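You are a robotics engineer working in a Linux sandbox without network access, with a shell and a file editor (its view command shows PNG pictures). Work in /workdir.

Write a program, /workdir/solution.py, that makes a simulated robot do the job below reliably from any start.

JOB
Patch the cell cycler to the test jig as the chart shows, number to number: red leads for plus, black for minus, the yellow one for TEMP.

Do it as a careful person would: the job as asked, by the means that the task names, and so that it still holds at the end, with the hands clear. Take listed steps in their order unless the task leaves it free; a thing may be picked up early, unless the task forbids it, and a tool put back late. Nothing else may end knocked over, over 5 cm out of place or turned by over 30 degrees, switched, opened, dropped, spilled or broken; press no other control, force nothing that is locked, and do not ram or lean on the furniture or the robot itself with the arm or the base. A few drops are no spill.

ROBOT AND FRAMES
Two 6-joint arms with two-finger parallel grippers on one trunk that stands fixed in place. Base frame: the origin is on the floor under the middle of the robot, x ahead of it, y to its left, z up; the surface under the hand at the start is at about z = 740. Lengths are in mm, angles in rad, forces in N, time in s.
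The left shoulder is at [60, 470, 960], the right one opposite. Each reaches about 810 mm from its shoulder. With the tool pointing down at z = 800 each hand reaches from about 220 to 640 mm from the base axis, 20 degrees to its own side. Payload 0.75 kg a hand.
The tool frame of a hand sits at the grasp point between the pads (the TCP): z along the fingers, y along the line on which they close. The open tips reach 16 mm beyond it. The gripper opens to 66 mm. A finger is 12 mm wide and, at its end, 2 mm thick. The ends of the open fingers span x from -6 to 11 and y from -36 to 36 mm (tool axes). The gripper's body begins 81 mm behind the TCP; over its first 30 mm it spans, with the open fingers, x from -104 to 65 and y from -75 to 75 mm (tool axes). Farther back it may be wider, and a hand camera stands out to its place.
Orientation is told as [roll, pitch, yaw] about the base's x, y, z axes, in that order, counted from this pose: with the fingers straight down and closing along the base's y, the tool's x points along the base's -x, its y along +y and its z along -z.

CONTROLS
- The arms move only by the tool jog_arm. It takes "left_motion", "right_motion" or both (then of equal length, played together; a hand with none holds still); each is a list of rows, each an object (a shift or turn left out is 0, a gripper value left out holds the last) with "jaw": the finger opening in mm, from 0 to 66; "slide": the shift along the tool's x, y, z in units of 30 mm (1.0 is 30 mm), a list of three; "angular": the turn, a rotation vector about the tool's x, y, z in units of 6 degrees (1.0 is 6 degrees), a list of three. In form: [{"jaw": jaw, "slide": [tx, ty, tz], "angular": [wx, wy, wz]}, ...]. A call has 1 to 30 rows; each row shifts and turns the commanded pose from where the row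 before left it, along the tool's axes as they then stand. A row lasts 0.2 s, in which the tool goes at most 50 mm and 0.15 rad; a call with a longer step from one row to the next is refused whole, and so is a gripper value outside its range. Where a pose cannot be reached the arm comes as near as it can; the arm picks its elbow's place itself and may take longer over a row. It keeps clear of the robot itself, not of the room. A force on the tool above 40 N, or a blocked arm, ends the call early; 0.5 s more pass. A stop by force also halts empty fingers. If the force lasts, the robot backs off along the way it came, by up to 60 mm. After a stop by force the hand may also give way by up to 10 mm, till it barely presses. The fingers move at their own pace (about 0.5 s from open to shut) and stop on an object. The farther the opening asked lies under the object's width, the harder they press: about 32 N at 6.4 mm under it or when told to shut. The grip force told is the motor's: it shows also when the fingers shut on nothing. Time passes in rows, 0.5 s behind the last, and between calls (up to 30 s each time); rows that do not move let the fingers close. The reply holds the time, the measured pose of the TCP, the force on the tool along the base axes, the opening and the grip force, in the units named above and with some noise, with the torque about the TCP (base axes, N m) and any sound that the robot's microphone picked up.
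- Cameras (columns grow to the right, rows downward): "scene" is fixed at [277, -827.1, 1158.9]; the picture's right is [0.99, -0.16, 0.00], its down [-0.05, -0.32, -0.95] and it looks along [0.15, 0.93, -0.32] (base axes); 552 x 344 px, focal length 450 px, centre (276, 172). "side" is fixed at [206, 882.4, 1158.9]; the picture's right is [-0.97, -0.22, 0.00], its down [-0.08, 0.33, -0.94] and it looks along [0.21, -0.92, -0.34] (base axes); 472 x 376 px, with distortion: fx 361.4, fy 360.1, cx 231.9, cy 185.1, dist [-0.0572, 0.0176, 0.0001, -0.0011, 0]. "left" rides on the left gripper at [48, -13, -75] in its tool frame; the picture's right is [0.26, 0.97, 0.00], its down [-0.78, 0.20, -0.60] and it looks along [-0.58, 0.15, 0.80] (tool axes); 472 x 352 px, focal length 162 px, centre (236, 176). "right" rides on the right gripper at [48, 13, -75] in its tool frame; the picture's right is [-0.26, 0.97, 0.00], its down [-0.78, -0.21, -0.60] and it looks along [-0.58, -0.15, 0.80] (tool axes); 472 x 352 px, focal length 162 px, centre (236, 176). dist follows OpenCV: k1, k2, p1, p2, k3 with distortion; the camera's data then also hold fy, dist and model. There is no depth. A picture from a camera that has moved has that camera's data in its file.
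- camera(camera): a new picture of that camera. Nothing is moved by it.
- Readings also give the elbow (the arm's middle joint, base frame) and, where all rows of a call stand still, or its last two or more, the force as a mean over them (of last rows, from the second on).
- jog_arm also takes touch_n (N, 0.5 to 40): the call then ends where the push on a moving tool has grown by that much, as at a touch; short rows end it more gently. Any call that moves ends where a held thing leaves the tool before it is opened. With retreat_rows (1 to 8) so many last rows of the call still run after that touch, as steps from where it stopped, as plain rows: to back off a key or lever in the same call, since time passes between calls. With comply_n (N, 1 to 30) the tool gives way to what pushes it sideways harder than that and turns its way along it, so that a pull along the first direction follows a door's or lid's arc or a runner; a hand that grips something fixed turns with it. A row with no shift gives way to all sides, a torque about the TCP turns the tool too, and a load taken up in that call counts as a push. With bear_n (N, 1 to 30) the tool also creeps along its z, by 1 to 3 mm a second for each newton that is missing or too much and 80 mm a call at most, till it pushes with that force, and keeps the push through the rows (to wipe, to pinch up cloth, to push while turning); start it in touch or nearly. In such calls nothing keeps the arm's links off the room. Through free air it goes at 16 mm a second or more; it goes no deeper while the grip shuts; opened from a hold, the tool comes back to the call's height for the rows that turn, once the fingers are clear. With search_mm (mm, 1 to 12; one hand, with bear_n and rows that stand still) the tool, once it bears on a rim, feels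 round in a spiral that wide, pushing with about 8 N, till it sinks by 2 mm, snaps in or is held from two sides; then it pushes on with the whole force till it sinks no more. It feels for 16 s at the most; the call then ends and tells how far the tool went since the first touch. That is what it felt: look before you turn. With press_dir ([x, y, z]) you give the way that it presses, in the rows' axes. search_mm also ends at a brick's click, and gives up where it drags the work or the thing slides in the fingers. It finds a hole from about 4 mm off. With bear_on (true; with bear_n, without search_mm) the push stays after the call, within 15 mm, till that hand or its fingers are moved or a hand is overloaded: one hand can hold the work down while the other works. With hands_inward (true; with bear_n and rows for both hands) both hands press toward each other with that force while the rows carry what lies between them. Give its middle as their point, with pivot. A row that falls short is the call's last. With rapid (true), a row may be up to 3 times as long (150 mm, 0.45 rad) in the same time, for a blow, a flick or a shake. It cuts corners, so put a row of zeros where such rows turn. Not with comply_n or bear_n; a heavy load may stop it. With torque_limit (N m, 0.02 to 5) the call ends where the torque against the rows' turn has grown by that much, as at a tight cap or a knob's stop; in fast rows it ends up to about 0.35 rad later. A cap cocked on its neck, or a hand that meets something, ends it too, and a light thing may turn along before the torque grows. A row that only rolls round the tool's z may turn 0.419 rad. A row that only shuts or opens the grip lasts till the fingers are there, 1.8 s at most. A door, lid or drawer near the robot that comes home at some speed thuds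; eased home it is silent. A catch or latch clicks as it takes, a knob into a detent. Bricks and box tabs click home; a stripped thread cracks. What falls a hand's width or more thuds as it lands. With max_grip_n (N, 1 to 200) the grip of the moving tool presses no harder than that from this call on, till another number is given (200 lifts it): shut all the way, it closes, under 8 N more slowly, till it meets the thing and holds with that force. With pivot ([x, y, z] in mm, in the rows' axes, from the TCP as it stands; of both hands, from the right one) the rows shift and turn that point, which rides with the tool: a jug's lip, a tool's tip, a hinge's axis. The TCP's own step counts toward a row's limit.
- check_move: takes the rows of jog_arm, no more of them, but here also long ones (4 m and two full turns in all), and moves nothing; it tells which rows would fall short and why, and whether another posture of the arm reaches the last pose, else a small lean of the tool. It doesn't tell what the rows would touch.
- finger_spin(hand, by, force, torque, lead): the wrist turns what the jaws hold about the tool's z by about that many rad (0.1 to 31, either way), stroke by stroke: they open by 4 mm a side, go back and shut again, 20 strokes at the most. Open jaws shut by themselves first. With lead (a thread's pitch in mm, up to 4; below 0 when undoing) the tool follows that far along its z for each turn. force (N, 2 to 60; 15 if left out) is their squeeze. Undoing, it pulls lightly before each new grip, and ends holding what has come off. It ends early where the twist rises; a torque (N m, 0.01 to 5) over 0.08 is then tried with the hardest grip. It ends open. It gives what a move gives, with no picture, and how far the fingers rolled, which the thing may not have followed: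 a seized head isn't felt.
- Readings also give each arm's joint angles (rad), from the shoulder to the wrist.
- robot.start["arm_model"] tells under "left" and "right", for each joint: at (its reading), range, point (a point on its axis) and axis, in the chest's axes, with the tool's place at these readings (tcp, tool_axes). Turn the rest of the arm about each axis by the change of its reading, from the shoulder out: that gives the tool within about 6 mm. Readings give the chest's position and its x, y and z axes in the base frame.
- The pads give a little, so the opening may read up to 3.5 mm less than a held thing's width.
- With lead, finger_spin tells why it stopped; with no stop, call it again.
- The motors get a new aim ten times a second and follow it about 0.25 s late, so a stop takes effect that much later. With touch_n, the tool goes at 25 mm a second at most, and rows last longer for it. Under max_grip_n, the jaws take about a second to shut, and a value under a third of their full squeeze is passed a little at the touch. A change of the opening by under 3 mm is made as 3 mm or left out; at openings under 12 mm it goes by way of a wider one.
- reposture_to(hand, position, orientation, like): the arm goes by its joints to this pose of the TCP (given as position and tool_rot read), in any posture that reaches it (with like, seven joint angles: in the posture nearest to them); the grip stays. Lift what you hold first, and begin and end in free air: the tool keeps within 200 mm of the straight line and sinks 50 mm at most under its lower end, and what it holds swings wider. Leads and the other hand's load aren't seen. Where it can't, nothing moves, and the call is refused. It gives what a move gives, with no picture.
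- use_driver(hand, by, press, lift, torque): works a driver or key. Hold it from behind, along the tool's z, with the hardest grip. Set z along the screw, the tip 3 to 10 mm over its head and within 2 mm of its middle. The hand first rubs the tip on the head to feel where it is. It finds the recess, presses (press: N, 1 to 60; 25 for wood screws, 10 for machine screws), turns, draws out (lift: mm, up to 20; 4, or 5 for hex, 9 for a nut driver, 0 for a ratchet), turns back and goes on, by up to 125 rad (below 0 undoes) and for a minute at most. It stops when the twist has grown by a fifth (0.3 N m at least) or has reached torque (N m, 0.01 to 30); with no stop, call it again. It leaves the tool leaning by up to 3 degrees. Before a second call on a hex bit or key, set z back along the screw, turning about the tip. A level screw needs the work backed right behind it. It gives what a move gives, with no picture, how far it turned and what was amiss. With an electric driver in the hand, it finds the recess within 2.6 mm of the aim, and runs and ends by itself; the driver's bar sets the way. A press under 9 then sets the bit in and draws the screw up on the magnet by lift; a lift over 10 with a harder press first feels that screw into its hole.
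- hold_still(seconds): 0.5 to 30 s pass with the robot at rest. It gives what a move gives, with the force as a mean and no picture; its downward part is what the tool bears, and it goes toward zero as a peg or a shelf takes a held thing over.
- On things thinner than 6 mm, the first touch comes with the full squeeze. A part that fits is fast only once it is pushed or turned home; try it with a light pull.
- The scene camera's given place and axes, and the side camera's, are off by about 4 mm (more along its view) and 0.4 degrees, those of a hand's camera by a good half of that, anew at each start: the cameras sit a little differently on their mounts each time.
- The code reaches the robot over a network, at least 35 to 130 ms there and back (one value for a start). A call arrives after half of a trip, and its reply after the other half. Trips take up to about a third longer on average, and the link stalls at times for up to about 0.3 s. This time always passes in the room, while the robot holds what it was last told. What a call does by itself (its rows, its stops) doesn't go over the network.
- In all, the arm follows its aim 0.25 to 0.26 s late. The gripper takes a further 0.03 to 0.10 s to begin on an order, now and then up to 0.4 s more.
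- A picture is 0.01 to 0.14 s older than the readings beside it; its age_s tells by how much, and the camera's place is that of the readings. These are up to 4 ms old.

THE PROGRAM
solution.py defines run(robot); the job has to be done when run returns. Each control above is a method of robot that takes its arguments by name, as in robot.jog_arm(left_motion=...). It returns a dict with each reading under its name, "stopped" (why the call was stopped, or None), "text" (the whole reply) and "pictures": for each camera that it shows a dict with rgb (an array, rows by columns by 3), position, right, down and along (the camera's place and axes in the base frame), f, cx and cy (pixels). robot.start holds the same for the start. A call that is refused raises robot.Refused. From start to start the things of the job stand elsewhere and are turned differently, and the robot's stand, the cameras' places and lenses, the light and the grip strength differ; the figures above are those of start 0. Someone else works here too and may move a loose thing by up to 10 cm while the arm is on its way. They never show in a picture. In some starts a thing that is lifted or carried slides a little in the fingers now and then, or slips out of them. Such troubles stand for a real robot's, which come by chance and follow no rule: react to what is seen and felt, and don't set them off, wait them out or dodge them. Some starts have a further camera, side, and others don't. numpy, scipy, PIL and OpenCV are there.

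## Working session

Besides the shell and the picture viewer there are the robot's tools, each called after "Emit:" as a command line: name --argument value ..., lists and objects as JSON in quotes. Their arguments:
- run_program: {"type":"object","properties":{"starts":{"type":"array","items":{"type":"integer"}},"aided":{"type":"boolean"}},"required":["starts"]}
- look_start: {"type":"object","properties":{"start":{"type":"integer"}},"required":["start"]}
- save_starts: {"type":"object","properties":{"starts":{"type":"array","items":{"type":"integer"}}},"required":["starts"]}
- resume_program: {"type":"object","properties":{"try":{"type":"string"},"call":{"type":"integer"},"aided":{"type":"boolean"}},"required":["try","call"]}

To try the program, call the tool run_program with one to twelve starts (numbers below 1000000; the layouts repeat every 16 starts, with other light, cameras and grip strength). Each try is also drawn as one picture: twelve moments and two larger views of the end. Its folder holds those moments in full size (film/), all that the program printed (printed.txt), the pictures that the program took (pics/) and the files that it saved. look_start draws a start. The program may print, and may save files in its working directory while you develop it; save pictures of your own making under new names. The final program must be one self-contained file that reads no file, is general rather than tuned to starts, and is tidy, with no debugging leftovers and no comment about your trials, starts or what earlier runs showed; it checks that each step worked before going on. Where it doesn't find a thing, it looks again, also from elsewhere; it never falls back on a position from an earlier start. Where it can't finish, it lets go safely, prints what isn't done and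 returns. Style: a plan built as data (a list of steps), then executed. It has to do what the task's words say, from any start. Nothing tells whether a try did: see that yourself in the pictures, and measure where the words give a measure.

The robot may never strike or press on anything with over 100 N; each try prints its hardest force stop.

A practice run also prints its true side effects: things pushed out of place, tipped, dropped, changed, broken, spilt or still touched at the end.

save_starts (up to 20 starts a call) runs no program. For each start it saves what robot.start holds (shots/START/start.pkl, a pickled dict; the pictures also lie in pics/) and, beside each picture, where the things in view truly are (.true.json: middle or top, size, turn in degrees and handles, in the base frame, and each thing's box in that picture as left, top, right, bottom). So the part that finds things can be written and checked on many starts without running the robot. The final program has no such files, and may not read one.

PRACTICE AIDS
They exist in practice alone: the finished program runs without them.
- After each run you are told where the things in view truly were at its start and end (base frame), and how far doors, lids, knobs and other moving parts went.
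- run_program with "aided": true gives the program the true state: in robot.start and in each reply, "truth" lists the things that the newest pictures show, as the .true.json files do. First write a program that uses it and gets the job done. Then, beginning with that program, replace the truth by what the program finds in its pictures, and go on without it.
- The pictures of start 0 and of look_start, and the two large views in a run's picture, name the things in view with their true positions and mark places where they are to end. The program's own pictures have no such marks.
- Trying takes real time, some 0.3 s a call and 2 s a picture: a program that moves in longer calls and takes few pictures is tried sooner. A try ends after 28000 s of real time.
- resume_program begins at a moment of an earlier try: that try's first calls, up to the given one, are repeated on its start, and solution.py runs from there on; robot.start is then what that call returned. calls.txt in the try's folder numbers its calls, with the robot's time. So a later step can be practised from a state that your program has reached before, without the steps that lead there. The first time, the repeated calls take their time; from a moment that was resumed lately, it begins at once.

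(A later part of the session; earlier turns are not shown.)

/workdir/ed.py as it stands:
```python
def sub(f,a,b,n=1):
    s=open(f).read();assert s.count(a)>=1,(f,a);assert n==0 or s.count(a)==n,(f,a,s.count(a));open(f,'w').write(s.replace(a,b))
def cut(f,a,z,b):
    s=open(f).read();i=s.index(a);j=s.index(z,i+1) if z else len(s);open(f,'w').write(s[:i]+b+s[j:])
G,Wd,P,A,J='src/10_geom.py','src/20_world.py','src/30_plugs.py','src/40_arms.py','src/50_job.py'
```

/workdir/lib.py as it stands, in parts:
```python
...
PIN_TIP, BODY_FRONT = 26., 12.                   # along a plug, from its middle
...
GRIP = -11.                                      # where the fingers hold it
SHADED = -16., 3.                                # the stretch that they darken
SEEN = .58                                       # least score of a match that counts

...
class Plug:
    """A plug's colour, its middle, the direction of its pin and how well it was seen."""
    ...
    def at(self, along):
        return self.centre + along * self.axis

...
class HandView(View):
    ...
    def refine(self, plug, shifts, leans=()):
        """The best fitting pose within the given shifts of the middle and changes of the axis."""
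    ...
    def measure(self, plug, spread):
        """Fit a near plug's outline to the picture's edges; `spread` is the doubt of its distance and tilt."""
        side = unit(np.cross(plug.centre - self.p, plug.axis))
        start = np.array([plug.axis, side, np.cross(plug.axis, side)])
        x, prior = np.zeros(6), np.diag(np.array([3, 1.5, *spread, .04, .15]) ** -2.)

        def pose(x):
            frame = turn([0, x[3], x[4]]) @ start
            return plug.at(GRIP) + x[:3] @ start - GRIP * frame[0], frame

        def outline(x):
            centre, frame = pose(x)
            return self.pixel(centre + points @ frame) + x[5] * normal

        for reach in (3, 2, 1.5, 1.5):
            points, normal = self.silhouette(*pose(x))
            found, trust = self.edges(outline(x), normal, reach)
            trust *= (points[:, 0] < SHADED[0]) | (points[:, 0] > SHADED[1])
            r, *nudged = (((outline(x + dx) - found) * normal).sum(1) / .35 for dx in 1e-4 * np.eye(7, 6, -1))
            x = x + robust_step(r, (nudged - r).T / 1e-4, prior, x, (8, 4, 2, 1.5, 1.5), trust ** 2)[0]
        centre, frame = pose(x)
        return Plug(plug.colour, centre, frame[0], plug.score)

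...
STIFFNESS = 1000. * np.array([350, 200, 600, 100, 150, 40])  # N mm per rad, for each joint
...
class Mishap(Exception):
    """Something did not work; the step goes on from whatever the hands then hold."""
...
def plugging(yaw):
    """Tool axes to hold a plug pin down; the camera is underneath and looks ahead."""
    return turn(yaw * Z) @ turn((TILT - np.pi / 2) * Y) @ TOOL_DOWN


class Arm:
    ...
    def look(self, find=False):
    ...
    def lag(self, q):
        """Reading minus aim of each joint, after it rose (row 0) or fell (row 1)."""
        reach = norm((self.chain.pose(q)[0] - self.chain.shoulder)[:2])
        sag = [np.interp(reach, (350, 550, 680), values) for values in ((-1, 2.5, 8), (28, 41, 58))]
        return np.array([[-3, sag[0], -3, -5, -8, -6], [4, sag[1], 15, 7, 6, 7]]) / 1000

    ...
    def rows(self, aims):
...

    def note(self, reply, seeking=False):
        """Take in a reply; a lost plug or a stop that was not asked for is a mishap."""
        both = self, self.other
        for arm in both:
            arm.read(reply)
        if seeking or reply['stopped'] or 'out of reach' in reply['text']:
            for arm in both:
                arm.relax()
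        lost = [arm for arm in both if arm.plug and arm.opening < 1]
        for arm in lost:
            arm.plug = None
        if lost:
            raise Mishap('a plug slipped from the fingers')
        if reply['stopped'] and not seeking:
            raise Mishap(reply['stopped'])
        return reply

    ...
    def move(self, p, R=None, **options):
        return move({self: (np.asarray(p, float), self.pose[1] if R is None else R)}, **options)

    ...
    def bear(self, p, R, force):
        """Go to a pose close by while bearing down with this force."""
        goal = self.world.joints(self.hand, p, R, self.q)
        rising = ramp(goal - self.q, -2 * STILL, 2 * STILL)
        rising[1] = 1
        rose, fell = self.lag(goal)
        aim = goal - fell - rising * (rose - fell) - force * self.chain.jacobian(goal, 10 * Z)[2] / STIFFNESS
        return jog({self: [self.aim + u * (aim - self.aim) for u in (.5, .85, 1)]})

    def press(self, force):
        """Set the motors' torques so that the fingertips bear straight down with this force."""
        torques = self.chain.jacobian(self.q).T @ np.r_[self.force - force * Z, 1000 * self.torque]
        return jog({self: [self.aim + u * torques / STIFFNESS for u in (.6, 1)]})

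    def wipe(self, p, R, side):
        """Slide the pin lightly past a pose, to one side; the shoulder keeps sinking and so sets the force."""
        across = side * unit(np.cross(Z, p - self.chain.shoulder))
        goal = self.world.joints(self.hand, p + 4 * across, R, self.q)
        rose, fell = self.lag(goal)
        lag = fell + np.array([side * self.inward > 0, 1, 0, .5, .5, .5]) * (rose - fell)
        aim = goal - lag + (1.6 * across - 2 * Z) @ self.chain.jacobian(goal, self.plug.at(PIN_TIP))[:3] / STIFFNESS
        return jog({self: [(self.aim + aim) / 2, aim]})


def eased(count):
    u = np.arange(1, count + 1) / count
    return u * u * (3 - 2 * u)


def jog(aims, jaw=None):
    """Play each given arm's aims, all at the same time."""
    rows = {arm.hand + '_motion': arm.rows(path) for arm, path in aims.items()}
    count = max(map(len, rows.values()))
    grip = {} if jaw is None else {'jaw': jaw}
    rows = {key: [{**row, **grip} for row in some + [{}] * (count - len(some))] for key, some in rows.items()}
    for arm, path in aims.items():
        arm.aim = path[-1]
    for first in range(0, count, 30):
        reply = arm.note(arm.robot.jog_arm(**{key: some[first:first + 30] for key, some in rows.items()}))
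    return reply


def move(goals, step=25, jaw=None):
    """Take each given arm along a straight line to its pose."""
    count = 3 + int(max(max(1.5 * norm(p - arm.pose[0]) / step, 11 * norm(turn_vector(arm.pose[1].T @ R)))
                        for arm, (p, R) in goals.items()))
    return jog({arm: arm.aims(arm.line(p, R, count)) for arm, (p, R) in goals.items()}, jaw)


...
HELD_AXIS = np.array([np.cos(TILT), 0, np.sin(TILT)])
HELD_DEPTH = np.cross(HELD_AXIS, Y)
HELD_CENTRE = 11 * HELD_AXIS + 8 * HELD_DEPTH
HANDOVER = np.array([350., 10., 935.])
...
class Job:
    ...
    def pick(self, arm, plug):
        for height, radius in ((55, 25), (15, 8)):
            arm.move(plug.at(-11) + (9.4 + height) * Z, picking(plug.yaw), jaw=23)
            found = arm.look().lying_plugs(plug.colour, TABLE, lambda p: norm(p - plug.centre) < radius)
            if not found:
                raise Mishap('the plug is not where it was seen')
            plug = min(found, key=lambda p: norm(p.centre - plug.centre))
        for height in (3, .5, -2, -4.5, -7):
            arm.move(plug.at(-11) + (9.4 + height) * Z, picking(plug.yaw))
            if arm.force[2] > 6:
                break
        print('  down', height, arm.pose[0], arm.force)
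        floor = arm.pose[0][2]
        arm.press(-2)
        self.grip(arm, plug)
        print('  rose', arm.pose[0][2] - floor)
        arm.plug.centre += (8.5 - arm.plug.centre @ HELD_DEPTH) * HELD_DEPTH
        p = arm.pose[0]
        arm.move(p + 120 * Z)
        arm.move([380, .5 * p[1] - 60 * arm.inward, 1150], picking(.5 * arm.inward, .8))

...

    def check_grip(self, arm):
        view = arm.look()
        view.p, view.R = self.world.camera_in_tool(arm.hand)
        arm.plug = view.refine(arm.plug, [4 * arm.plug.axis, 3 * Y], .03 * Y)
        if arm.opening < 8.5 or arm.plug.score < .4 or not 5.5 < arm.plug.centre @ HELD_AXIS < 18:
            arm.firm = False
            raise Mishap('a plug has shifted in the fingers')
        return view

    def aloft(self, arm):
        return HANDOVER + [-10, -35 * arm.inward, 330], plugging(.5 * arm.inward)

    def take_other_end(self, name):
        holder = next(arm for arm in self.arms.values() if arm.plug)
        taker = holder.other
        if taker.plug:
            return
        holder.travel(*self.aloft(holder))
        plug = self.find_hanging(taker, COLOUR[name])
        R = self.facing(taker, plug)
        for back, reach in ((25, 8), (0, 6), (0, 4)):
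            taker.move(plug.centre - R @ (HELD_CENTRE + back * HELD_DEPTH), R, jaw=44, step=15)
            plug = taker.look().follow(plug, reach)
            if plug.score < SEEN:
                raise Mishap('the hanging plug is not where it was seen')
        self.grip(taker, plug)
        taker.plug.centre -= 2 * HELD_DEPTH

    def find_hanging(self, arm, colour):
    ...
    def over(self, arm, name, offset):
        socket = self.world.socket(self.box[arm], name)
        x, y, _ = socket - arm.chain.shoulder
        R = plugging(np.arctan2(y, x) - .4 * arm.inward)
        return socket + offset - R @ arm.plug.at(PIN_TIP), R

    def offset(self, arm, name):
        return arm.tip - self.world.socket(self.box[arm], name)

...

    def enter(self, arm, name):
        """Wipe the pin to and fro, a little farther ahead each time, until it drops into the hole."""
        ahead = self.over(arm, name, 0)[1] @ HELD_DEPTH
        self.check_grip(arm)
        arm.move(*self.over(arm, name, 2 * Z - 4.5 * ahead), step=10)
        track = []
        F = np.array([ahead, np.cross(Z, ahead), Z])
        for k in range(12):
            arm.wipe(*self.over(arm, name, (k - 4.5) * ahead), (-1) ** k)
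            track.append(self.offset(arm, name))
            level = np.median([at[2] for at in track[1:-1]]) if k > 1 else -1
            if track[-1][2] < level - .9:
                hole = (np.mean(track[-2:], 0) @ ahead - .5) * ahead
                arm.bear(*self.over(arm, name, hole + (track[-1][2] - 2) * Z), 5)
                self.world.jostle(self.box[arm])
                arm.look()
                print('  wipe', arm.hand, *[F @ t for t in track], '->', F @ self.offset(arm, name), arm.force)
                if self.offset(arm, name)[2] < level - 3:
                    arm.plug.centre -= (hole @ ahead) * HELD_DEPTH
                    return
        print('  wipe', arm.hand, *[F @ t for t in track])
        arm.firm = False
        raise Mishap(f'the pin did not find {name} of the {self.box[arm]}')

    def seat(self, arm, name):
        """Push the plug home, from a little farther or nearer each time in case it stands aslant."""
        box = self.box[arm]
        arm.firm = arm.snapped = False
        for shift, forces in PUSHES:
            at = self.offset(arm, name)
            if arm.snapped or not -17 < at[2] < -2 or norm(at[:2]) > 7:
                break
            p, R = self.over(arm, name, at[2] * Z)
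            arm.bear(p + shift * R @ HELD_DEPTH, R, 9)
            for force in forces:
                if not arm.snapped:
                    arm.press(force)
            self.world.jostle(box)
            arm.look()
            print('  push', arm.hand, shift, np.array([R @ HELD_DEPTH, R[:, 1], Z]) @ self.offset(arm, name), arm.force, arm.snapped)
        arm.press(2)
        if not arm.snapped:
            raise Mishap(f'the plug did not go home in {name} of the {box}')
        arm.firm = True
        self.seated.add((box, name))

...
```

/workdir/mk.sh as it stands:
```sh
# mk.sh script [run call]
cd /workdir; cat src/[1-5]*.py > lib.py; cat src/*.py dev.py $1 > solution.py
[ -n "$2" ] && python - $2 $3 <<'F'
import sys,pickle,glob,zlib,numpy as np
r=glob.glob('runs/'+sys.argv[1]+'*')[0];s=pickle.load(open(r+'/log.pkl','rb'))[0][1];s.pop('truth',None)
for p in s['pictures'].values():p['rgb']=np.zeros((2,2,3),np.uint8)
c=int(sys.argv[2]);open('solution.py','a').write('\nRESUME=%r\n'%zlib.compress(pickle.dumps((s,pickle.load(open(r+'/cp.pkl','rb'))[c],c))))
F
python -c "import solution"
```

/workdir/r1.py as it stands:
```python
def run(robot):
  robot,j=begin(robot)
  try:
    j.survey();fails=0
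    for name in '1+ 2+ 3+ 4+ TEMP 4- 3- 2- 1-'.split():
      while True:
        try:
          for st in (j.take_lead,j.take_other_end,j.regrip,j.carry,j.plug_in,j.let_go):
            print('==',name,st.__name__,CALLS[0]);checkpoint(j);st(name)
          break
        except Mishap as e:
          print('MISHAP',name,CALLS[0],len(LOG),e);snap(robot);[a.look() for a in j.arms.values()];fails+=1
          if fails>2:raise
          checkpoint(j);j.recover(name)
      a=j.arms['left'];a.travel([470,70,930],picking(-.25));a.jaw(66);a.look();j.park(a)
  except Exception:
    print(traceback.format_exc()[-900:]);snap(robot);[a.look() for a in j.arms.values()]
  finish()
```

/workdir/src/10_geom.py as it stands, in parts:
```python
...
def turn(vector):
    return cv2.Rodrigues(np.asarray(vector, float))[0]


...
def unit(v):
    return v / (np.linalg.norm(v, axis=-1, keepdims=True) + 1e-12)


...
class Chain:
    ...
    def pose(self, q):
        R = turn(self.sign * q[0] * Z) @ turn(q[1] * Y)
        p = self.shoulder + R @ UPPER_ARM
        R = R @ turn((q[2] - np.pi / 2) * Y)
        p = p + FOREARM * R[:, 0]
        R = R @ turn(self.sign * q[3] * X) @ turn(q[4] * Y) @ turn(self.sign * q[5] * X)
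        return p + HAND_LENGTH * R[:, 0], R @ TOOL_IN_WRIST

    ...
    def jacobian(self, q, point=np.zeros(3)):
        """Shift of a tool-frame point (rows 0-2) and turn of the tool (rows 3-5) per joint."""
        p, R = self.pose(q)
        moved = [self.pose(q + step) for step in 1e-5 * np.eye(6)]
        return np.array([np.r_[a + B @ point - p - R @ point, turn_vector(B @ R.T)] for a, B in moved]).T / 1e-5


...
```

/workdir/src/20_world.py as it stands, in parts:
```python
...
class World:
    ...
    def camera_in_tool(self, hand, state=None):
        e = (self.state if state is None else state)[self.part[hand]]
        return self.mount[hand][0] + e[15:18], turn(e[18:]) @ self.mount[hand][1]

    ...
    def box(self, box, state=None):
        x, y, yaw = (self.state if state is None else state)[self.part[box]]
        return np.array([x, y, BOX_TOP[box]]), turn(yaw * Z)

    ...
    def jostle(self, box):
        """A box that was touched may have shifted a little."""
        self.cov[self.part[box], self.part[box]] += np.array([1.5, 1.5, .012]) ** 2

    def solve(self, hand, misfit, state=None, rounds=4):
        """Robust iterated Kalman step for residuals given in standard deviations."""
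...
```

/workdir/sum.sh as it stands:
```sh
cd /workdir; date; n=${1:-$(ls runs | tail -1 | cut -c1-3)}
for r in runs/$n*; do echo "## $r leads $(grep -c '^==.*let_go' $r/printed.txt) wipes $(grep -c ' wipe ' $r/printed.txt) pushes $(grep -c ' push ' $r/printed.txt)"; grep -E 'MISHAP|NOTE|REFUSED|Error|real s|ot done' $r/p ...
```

```bash
cd /workdir && python - <<'E'
from ed import *
sub(P,"SHADED = -16., 3.                                # the stretch that they darken\n","")
sub(P,"trust *= (points[:, 0] < SHADED[0]) | (points[:, 0] > SHADED[1])","trust *= (points[:, 0] < -17) | (points[:, 0] > 12)  # the fingers shade the body's sides")
cut(A,"    def wipe","def eased",'''    def wipe(self, shift, side):
        """Slide the pin lightly to one side, the wrist at rest; the sinking shoulder sets the force."""
        J = self.chain.jacobian(self.q, self.plug.at(PIN_TIP))[:3, :3]
        across = side * unit(J[:, 0])
        rose, fell = self.lag(self.q)
        aim = self.q - fell - np.array([side > 0, 1, 0, .5, .5, .5]) * (rose - fell)
        aim[:3] += np.linalg.solve(J, shift + 3.5 * across) + (1.8 * across - 1.8 * Z) @ J / STIFFNESS[:3]
        return jog({self: [(self.aim + aim) / 2, aim]})


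''')
sub(A,"def note(self, reply, seeking=False):","def note(self, reply, pressing=False):")
sub(A,"a lost plug or a stop that was not asked for is a mishap","a lost plug is a mishap, and so is a stop unless the hand was pressing")
sub(A,"if seeking or reply","if reply")
sub(A,"and not seeking","and not pressing")
sub(A,"for u in (.5, .85, 1)]})","for u in (.5, .85, 1)]}, pressing=True)")
sub(A,"for u in (.6, 1)]})","for u in (.6, 1)]}, pressing=True)")
sub(A,"def jog(aims, jaw=None):","def jog(aims, jaw=None, pressing=False):")
sub(A,"for key, some in rows.items()}))","for key, some in rows.items()}),\n                         pressing)")
sub(J,"HELD_CENTRE = 11 * HELD_AXIS + 8 * HELD_DEPTH","HELD_CENTRE = -GRIP * HELD_AXIS + 3 * HELD_DEPTH")
sub(J,"        taker.plug.centre -= 2 * HELD_DEPTH\n","")
sub(J,"(8.5 - arm","(8.3 - arm")
sub(J,".at(-11)",".at(GRIP)",0)
cut(J,"    def check_grip","    def aloft",'''    def check_grip(self, arm):
        """Measure how the plug sits in the fingers; a small tilt is mostly noise."""
        view = arm.look()
        view.p, view.R = self.world.camera_in_tool(arm.hand)
        plug = view.measure(view.refine(arm.plug, [4 * arm.plug.axis, 3 * Y], .03 * Y), (1.5, .1))
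        tilt = plug.axis @ HELD_DEPTH
        axis = unit(plug.axis - tilt / (1 + (tilt / .08) ** 2) * HELD_DEPTH)
        arm.plug = Plug(plug.colour, plug.at(GRIP) - GRIP * axis, axis, plug.score)
        if arm.opening < 8.5 or plug.score < .4 or abs(tilt) > .3 or not 5 < plug.centre @ HELD_AXIS < 18:
            arm.firm = False
            raise Mishap('a plug has shifted in the fingers')

''')
sub(J,"""        R = plugging(np.arctan2(y, x) - .4 * arm.inward)
""","""        R = plugging(np.arctan2(y, x) - .4 * arm.inward) @ turn(np.clip(np.cross(arm.plug.axis, HELD_AXIS), -.1, .1))
""")
cut(J,"    def enter","    def seat",'''    def sweep(self, arm, name, span):
        """Wipe the pin to and fro, a little farther ahead each time, until it drops into the hole."""
        ahead = unit(self.over(arm, name, 0)[1] @ HELD_DEPTH * [1, 1, 0])
        arm.move(*self.over(arm, name, 2 * Z - span * ahead), step=10)
        track = [self.offset(arm, name)]
        F = np.array([ahead, np.cross(Z, ahead), Z])
        for k, far in enumerate(np.arange(-span, span + 2)):
            arm.wipe(far * ahead - track[-1] + min(track[-1][2], 0) * Z, (-1) ** k)
            track.append(self.offset(arm, name))
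            level = np.median([at[2] for at in track[2:-1]]) if k > 1 else -.5
            if track[-1][2] < level - .9:
                hole = (np.mean(track[-2:], 0) @ ahead - .5) * ahead
                arm.bear(*self.over(arm, name, hole + (track[-1][2] - 2) * Z), 5)
                self.world.jostle(self.box[arm])
                arm.look()
                if self.offset(arm, name)[2] < level - 3:
                    print('  wipe', arm.hand, *[F @ t for t in track[1:]], '->', F @ self.offset(arm, name), arm.force)
                    return True
        print('  wipe', arm.hand, *[F @ t for t in track[1:]])
        return False

    def enter(self, arm, name):
        for span in (3, 4.5, 6):
            self.check_grip(arm)
            if self.sweep(arm, name, span):
                return
            arm.move(arm.pose[0] + 10 * Z, step=10)
            arm.move(*self.over(arm, name, [-12, 0, 9]), step=10)
            self.world.jostle(self.box[arm])
        arm.firm = False
        raise Mishap(f'the pin did not find {name} of the {self.box[arm]}')

''')
sub(J,"""            p, R = self.over(arm, name, at[2] * Z)
""","""            p, R = self.over(arm, name, at[2] * Z)
            p += (PIN_TIP - GRIP) * (R @ arm.plug.axis) * [1, 1, 0]
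""")
sub('r1.py',"fails>2","fails>3")
E
sh mk.sh r1.py
```

```text
(no output)
```

Emit:
run_program --starts '[0,1,2,4,6,7]' --aided true

```text
start 0: the program ran to its end; ended at 1217 s after 782 calls; force stops 0; side effects: none; picture: runs/029_start0/film.png
truly, at the start (base frame, mm): red lead middle [297.0, 329.0, 742.0]; red plug middle [412.0, 335.0, 746.0], turned 85.0 degrees; red plug middle [409.0, 302.0, 746.0], turned 85.0 degrees; black lead middle [304.0, 254.0, 742.0]; black plug middle [418.0, 265.0, 746.0], turned 88.0 degrees; black plug middle [417.0, 232.0, 746.0], turned 88.0 degrees; red lead middle [312.0, 187.0, 742.0]; red plug middle [425.0, 200.0, 746.0], turned 88.0 degrees; red plug middle [425.0, 167.0, 746.0], turned 88.0 degrees; black lead middle [284.0, 102.0, 742.0]; black plug middle [397.0, 129.0, 746.0], turned 97.0 degrees; black plug middle [397.0, 96.0, 746.0], turned 90.0 degrees; yellow lead middle [296.0, 57.0, 743.0]; yellow plug middle [407.0, 63.0, 746.0], turned 82.0 degrees; yellow plug middle [411.0, 29.0, 746.0], turned 84.0 degrees; red lead middle [312.0, -16.0, 742.0]
truly, at the end (base frame, mm): red lead middle [606.0, 52.0, 852.0]; red plug middle [582.0, -85.0, 794.0], turned -45.0 degrees; red plug middle [552.0, 185.0, 819.0], turned -91.0 degrees; black lead middle [562.0, 51.0, 855.0]; black plug middle [540.0, -87.0, 794.0], turned -22.0 degrees; black plug middle [510.0, 185.0, 819.0], turned -91.0 degrees; red lead middle [606.0, 100.0, 848.0]; red plug middle [581.0, -39.0, 794.0], turned -41.0 degrees; red plug middle [552.0, 231.0, 819.0], turned -85.0 degrees; black lead middle [562.0, 5.0, 854.0]; black plug middle [542.0, -133.0, 794.0], turned -38.0 degrees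; black plug middle [510.0, 139.0, 819.0], turned -96.0 degrees; yellow lead middle [583.0, -40.0, 855.0]; yellow plug middle [564.0, -178.0, 794.0], turned -18.0 degrees; yellow plug middle [530.0, 93.0, 819.0], turned -114.0 degrees; red lead middle [605.0, 147.0, 841.0]

start 1: the program ran to its end; ended at 1197 s after 759 calls; force stops 0; side effects: none; picture: runs/029_start1/film.png
truly, at the start (base frame, mm): red lead middle [312.0, 314.0, 742.0]; red plug middle [425.0, 330.0, 746.0], turned 90.0 degrees; red plug middle [425.0, 298.0, 746.0], turned 90.0 degrees; black lead middle [321.0, 259.0, 742.0]; black plug middle [436.0, 264.0, 746.0], turned 84.0 degrees; black plug middle [432.0, 231.0, 746.0], turned 84.0 degrees; red lead middle [273.0, 190.0, 742.0]; red plug middle [387.0, 198.0, 746.0], turned 86.0 degrees; red plug middle [385.0, 165.0, 746.0], turned 86.0 degrees; black lead middle [320.0, 120.0, 742.0]; black plug middle [434.0, 130.0, 746.0], turned 86.0 degrees; black plug middle [432.0, 97.0, 746.0], turned 86.0 degrees; yellow lead middle [291.0, 42.0, 742.0]; yellow plug middle [404.0, 61.0, 746.0], turned 91.0 degrees; yellow plug middle [405.0, 28.0, 746.0], turned 91.0 degrees; red lead middle [299.0, -20.0, 742.0]
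truly, at the end (base frame, mm): red lead middle [593.0, 47.0, 852.0]; red plug middle [562.0, -93.0, 794.0], turned -35.0 degrees; red plug middle [552.0, 185.0, 819.0], turned -90.0 degrees; black lead middle [551.0, 47.0, 852.0]; black plug middle [520.0, -91.0, 794.0], turned -39.0 degrees; black plug middle [510.0, 185.0, 819.0], turned -94.0 degrees; red lead middle [596.0, 94.0, 847.0]; red plug middle [565.0, -47.0, 794.0], turned -32.0 degrees; red plug middle [552.0, 231.0, 819.0], turned -87.0 degrees; black lead middle [528.0, 3.0, 827.0]; black plug middle [518.0, -137.0, 794.0], turned -31.0 degrees; black plug middle [510.0, 139.0, 819.0], turned 177.0 degrees; yellow lead middle [568.0, -46.0, 856.0]; yellow plug middle [535.0, -183.0, 794.0], turned -40.0 degrees; yellow plug middle [530.0, 93.0, 819.0], turned -97.0 degrees; red lead middle [597.0, 142.0, 840.0]

start 2: the program ran to its end; ended at 1329 s after 836 calls; force stops 0; side effects: patch black b is still touched; picture: runs/029_start2/film.png
truly, at the start (base frame, mm): red lead middle [318.0, 293.0, 742.0]; red plug middle [427.0, 329.0, 746.0], turned 100.0 degrees; red plug middle [433.0, 296.0, 746.0], turned 100.0 degrees; black lead middle [321.0, 242.0, 742.0]; black plug middle [434.0, 260.0, 746.0], turned 91.0 degrees; black plug middle [435.0, 227.0, 746.0], turned 91.0 degrees; red lead middle [297.0, 183.0, 742.0]; red plug middle [411.0, 197.0, 746.0], turned 89.0 degrees; red plug middle [410.0, 164.0, 746.0], turned 89.0 degrees; black lead middle [307.0, 109.0, 742.0]; black plug middle [419.0, 131.0, 746.0], turned 93.0 degrees; black plug middle [421.0, 98.0, 746.0], turned 93.0 degrees; yellow lead middle [290.0, 37.0, 742.0]; yellow plug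 middle [401.0, 65.0, 746.0], turned 96.0 degrees; yellow plug middle [404.0, 32.0, 746.0], turned 96.0 degrees; red lead middle [312.0, -16.0, 742.0]
truly, at the end (base frame, mm): red lead middle [588.0, 47.0, 852.0]; red plug middle [550.0, -90.0, 794.0], turned -33.0 degrees; red plug middle [552.0, 185.0, 819.0], turned -98.0 degrees; black lead middle [544.0, 45.0, 854.0]; black plug middle [508.0, -93.0, 794.0], turned -45.0 degrees; black plug middle [510.0, 185.0, 819.0], turned -93.0 degrees; red lead middle [588.0, 93.0, 846.0]; red plug middle [547.0, -44.0, 794.0], turned -33.0 degrees; red plug middle [552.0, 231.0, 819.0], turned -83.0 degrees; black lead middle [544.0, -2.0, 855.0]; black plug middle [512.0, -139.0, 794.0], turned -26.0 degrees; black plug middle [510.0, 139.0, 819.0], turned -98.0 degrees; yellow lead middle [568.0, -46.0, 858.0]; yellow plug middle [535.0, -183.0, 794.0], turned -36.0 degrees; yellow plug middle [530.0, 93.0, 819.0], turned -108.0 degrees; red lead middle [586.0, 141.0, 840.0]

start 4: the program ran to its end; ended at 1329 s after 876 calls; force stops 0; side effects: none; picture: runs/029_start4/film.png
truly, at the start (base frame, mm): red lead middle [324.0, 311.0, 742.0]; red plug middle [437.0, 331.0, 746.0], turned 92.0 degrees; red plug middle [438.0, 298.0, 746.0], turned 92.0 degrees; black lead middle [312.0, 248.0, 742.0]; black plug middle [425.0, 264.0, 746.0], turned 90.0 degrees; black plug middle [425.0, 232.0, 746.0], turned 90.0 degrees; red lead middle [277.0, 181.0, 742.0]; red plug middle [390.0, 202.0, 746.0], turned 92.0 degrees; red plug middle [391.0, 169.0, 746.0], turned 92.0 degrees; black lead middle [277.0, 121.0, 742.0]; black plug middle [390.0, 139.0, 746.0], turned 91.0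 degrees; black plug middle [390.0, 106.0, 746.0], turned 91.0 degrees; yellow lead middle [313.0, 58.0, 742.0]; yellow plug middle [426.0, 75.0, 746.0], turned 90.0 degrees; yellow plug middle [426.0, 43.0, 746.0], turned 90.0 degrees; red lead middle [312.0, -16.0, 742.0]
truly, at the end (base frame, mm): red lead middle [586.0, 47.0, 852.0]; red plug middle [542.0, -87.0, 794.0], turned -46.0 degrees; red plug middle [552.0, 185.0, 819.0], turned -88.0 degrees; black lead middle [543.0, 46.0, 854.0]; black plug middle [500.0, -88.0, 794.0], turned -46.0 degrees; black plug middle [510.0, 185.0, 819.0], turned -90.0 degrees; red lead middle [586.0, 94.0, 842.0]; red plug middle [541.0, -41.0, 794.0], turned -23.0 degrees; red plug middle [552.0, 231.0, 819.0], turned -102.0 degrees; black lead middle [543.0, 0.0, 855.0]; black plug middle [501.0, -133.0, 794.0], turned -34.0 degrees; black plug middle [510.0, 139.0, 819.0], turned -97.0 degrees; yellow lead middle [564.0, -46.0, 857.0]; yellow plug middle [522.0, -179.0, 794.0], turned -36.0 degrees; yellow plug middle [530.0, 93.0, 819.0], turned -98.0 degrees; red lead middle [585.0, 142.0, 839.0]

start 6: the program ran to its end; ended at 1185 s after 671 calls; force stops 0; side effects: none; picture: runs/029_start6/film.png
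truly, at the start (base frame, mm): red lead middle [276.0, 321.0, 742.0]; red plug middle [390.0, 334.0, 746.0], turned 88.0 degrees; red plug middle [389.0, 301.0, 746.0], turned 88.0 degrees; black lead middle [292.0, 260.0, 742.0]; black plug middle [407.0, 263.0, 746.0], turned 83.0 degrees; black plug middle [403.0, 230.0, 746.0], turned 83.0 degrees; red lead middle [310.0, 176.0, 742.0]; red plug middle [423.0, 195.0, 746.0], turned 91.0 degrees; red plug middle [424.0, 162.0, 746.0], turned 91.0 degrees; black lead middle [324.0, 120.0, 742.0]; black plug middle [438.0, 132.0, 746.0], turned 87.0 degrees; black plug middle [436.0, 99.0, 746.0], turned 87.0 degrees; yellow lead middle [325.0, 50.0, 742.0]; yellow plug middle [438.0, 66.0, 746.0], turned 90.0 degrees; yellow plug middle [438.0, 33.0, 746.0], turned 90.0 degrees; red lead middle [297.0, -24.0, 742.0]
truly, at the end (base frame, mm): red lead middle [603.0, 53.0, 851.0]; red plug middle [574.0, -83.0, 794.0], turned -44.0 degrees; red plug middle [552.0, 185.0, 819.0], turned -90.0 degrees; black lead middle [559.0, 54.0, 860.0]; black plug middle [532.0, -77.0, 794.0], turned -31.0 degrees; black plug middle [510.0, 185.0, 819.0], turned -96.0 degrees; red lead middle [607.0, 101.0, 845.0]; red plug middle [581.0, -38.0, 794.0], turned -36.0 degrees; red plug middle [552.0, 231.0, 819.0], turned -96.0 degrees; black lead middle [558.0, 8.0, 854.0]; black plug middle [526.0, -122.0, 794.0], turned -34.0 degrees; black plug middle [510.0, 139.0, 819.0], turned -107.0 degrees; yellow lead middle [574.0, -39.0, 854.0]; yellow plug middle [539.0, -171.0, 794.0], turned -36.0 degrees; yellow plug middle [530.0, 93.0, 819.0], turned -100.0 degrees; red lead middle [609.0, 148.0, 842.0]

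start 7: the program ran to its end; ended at 1472 s after 945 calls; force stops 0; side effects: patch black a is still touched; patch black b is still touched; patch black lead is still touched; picture: runs/029_start7/film.png
truly, at the start (base frame, mm): red lead middle [291.0, 320.0, 742.0]; red plug middle [406.0, 328.0, 746.0], turned 85.0 degrees; red plug middle [403.0, 295.0, 746.0], turned 85.0 degrees; black lead middle [312.0, 248.0, 742.0]; black plug middle [425.0, 264.0, 746.0], turned 90.0 degrees; black plug middle [425.0, 232.0, 746.0], turned 90.0 degrees; red lead middle [307.0, 183.0, 742.0]; red plug middle [420.0, 200.0, 746.0], turned 90.0 degrees; red plug middle [420.0, 167.0, 746.0], turned 90.0 degrees; black lead middle [308.0, 114.0, 743.0]; black plug middle [418.0, 136.0, 746.0], turned 89.0 degrees; black plug middle [424.0, 102.0, 746.0], turned 93.0 degrees; yellow lead middle [261.0, 95.0, 743.0]; yellow plug middle [370.0, 59.0, 746.0], turned 68.0 degrees; yellow plug middle [356.0, 31.0, 746.0], turned 64.0 degrees; red lead middle [350.0, -20.0, 742.0]
truly, at the end (base frame, mm): red lead middle [611.0, 100.0, 849.0]; red plug middle [598.0, -40.0, 794.0], turned -31.0 degrees; red plug middle [552.0, 231.0, 819.0], turned -101.0 degrees; black lead middle [563.0, 50.0, 865.0]; black plug middle [556.0, -87.0, 794.0], turned -47.0 degrees; black plug middle [510.0, 185.0, 819.0], turned -92.0 degrees; red lead middle [612.0, 148.0, 844.0]; red plug middle [598.0, 6.0, 794.0], turned -24.0 degrees; red plug middle [552.0, 277.0, 819.0], turned -80.0 degrees; black lead middle [544.0, 6.0, 825.0]; black plug middle [557.0, -132.0, 794.0], turned 58.0 degrees; black plug middle [510.0, 139.0, 819.0], turned 83.0 degrees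; yellow lead middle [580.0, -43.0, 870.0]; yellow plug middle [578.0, -178.0, 794.0], turned -39.0 degrees; yellow plug middle [530.0, 93.0, 819.0], turned -98.0 degrees; red lead middle [569.0, 47.0, 836.0]
```

```bash
cd /workdir && sh sum.sh
```

```text
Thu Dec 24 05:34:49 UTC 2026
## runs/029_start0 leads 8 wipes 22 pushes 18
MISHAP TEMP 377 378 a plug has shifted in the fingers
MISHAP 2- 609 610 the fingers missed the plug
MISHAP 2- 679 680 the plug did not go home in 2- of the cycler
  NOTE 688 jog_arm stopped in row 2 (right hand): the arm was blocked []
  NOTE 692 jog_arm stopped in row 2 (right hand): the arm was blocked []
  NOTE 697 jog_arm None ['heard: pop']
  NOTE 698 jog_arm stopped in row 2 (right hand): the arm was blocked []
MISHAP 1- 774 775 the plug is not where it was seen
real s 2039
## runs/029_start1 leads 9 wipes 21 pushes 25
MISHAP 4- 461 462 the plug did not go home in 4- of the cycler
  NOTE 469 jog_arm stopped in row 2 (right hand): the arm was blocked []
  NOTE 473 jog_arm None ['heard: pop']
real s 2059
## runs/029_start2 leads 8 wipes 22 pushes 27
MISHAP 4- 435 436 a plug has shifted in the fingers
MISHAP 1- 783 784 the plug did not go home in 1- of the jig
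MISHAP 1- 807 808 the hanging plug is not in sight
MISHAP 1- 828 829 the hanging plug is not in sight
real s 2272
## runs/029_start4 leads 9 wipes 24 pushes 34
MISHAP 2- 632 633 the plug did not go home in 2- of the cycler
  NOTE 641 jog_arm stopped in row 2 (right hand): the arm was blocked []
  NOTE 644 jog_arm None ['heard: pop']
MISHAP 2- 662 663 the fingers missed the plug
real s 2426
## runs/029_start6 leads 9 wipes 18 pushes 23
real s 1793
## runs/029_start7 leads 8 wipes 29 pushes 27
MISHAP 1+ 83 84 the plug did not go home in 1+ of the jig
  NOTE 92 jog_arm stopped in row 2 (right hand): the arm was blocked []
  NOTE 96 jog_arm stopped in row 2 (right hand): the arm was blocked ['heard: pop']
MISHAP 2- 711 712 the hanging plug is not where it was seen
MISHAP 1- 865 866 the pin did not find 1- of the cycler
MISHAP 1- 937 938 the pin did not find 1- of the cycler
real s 2700
```

```bash
cd /workdir && ls && wc -l src/*.py dev.py r1.py && cat src/10_geom.py
```

```text
dbg.py
dev.py
e1.py
e2.py
ed.py
jl.py
kin.py
last.sh
lib.py
mk.sh
mont.py
old
ortho.py
pics
plot.py
r1.py
runs
seeks.py
shots
show.py
solution.py
src
start0
sum.sh
t1.py
t10.py
t11.py
t12.py
t13.py
t2.py
t3.py
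t4.py
t5.py
t6.py
t7.py
t8.py
t9.py
v
wj.py
wp.py
  136 src/10_geom.py
  262 src/20_world.py
  231 src/30_plugs.py
  197 src/40_arms.py
  275 src/50_job.py
   78 dev.py
   18 r1.py
 1197 total
from contextlib import suppress

import numpy as np
import cv2
from scipy.spatial.transform import Rotation

# ---------------------------------------------------------------- geometry

HANDS = ('left', 'right')
X, Y, Z = np.eye(3)
TOOL_DOWN = np.diag([-1., 1., -1.])
TOOL_IN_WRIST = np.array([[0., 0, 1], [0, 1, 0], [-1, 0, 0]])
UPPER_ARM = np.array([60., 0, 300])
FOREARM, HAND_LENGTH = 300., 199.7
SIDE = {'left': -1, 'right': 1}
deg = np.radians


def turn(vector):
    return cv2.Rodrigues(np.asarray(vector, float))[0]


def turn_vector(R):
    return Rotation.from_matrix(R).as_rotvec()


def unit(v):
    return v / (np.linalg.norm(v, axis=-1, keepdims=True) + 1e-12)


def norm(v):
    return np.linalg.norm(v, axis=-1)


def wrap(angle):
    return (angle + np.pi) % (2 * np.pi) - np.pi


def heading(yaw):
    return np.array([np.cos(yaw), np.sin(yaw), 0.])


class Chain:
    """Kinematics of one arm, with six joint angles from the shoulder out."""

    def __init__(self, hand, start):
        model = start['arm_model'][hand]
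        self.sign = SIDE[hand]
        self.shoulder = np.round(start['chest position']) + model['point'][1]
        self.low, self.high = np.delete(model['range'], 2, axis=0).T

    def pose(self, q):
        R = turn(self.sign * q[0] * Z) @ turn(q[1] * Y)
        p = self.shoulder + R @ UPPER_ARM
        R = R @ turn((q[2] - np.pi / 2) * Y)
        p = p + FOREARM * R[:, 0]
        R = R @ turn(self.sign * q[3] * X) @ turn(q[4] * Y) @ turn(self.sign * q[5] * X)
        return p + HAND_LENGTH * R[:, 0], R @ TOOL_IN_WRIST

    def joints(self, p, R, near=None):
        """Angles for a pose, the wrist bent as in `near`; out of reach the elbow is straight."""
        w = p - HAND_LENGTH * R[:, 2] - self.shoulder
        upper, crank = norm(UPPER_ARM), np.arctan2(UPPER_ARM[0], UPPER_ARM[2])
        bend = np.arccos(np.clip((w @ w - upper ** 2 - FOREARM ** 2) / (2 * upper * FOREARM), -1, 1))
        swing = np.arctan2(w[1], w[0])
        lean = (np.arctan2(norm(w[:2]), w[2])
                - np.arctan2(FOREARM * np.sin(bend), upper + FOREARM * np.cos(bend)))
        M = (turn(swing * Z) @ turn((lean + bend - np.pi / 2) * Y)).T @ R @ TOOL_IN_WRIST.T
        q = np.array([self.sign * swing, lean - crank, bend + crank,
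                      self.sign * np.arctan2(M[1, 0], -M[2, 0]), np.arccos(np.clip(M[0, 0], -1, 1)),
                      self.sign * np.arctan2(M[0, 1], M[0, 2])])
        other = np.r_[q[:3], wrap(q[3] + np.pi), -q[4], wrap(q[5] + np.pi)]
        return other if near is not None and norm(other - near) < norm(q - near) else q

    def jacobian(self, q, point=np.zeros(3)):
        """Shift of a tool-frame point (rows 0-2) and turn of the tool (rows 3-5) per joint."""
        p, R = self.pose(q)
        moved = [self.pose(q + step) for step in 1e-5 * np.eye(6)]
        return np.array([np.r_[a + B @ point - p - R @ point, turn_vector(B @ R.T)] for a, B in moved]).T / 1e-5


class View:
    """A picture and the pose of the camera that took it; pixel centres are whole numbers."""

    def __init__(self, picture, pose=None):
        self.picture = picture
        self.rgb = np.asarray(picture['rgb'], np.float32)
        self.focal = np.array([picture['f'], picture.get('fy', picture['f'])])
        self.centre = np.array([picture['cx'], picture['cy']]) - .5
        self.dist = picture.get('dist')
        self.p, self.R = pose or (np.array(picture['position'], float),
                                  np.array([picture[k] for k in ('right', 'down', 'along')], float).T)

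    def depth(self, points):
        return (points - self.p) @ self.R[:, 2]

    def pixel(self, points):
        c = (points - self.p) @ self.R
        xy = c[..., :2] / np.maximum(c[..., 2:], 1.)
        if self.dist is not None:
            k1, k2, p1, p2, k3 = self.dist
            x, y = xy[..., 0], xy[..., 1]
            r = x * x + y * y
            gain = 1 + k1 * r + k2 * r ** 2 + k3 * r ** 3
            xy = np.stack([x * gain + 2 * p1 * x * y + p2 * (r + 2 * x * x),
                           y * gain + p1 * (r + 2 * y * y) + 2 * p2 * x * y], -1)
        return xy * self.focal + self.centre

    def ray(self, uv):
        xy = (np.asarray(uv, float) - self.centre) / self.focal
        return unit(np.concatenate([xy, np.ones_like(xy[..., :1])], -1) @ self.R.T)

    def on_level(self, uv, z):
        ray = self.ray(uv)
        return self.p + ray * (z - self.p[2]) / ray[..., 2:]


def robust_step(r, J, prior, away, widths, trust=1.):
    """Least-squares step that discounts outliers, and the information matrix behind it."""
    step = np.zeros(len(away))
    for width in widths:
        weight = trust / (1 + ((r + J @ step) / width) ** 2) ** 2
        information = prior + J.T * weight @ J
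        step = -np.linalg.solve(information, prior @ away + J.T * weight @ r)
    return step, information


def sample(image, uv):
    """Bilinear values of an image at pixels of any shape; NaN outside."""
    count = uv[..., 0].size
    grid = np.zeros((count // 512 + 1, 512, 2), np.float32)
    grid.reshape(-1, 2)[:count] = np.clip(uv, -9, 9999).reshape(-1, 2)
    values = cv2.remap(image, grid, None, cv2.INTER_LINEAR, borderValue=(np.nan,) * 4)
    return values.reshape(-1, *image.shape[2:])[:count].reshape(uv.shape[:-1] + image.shape[2:])
```

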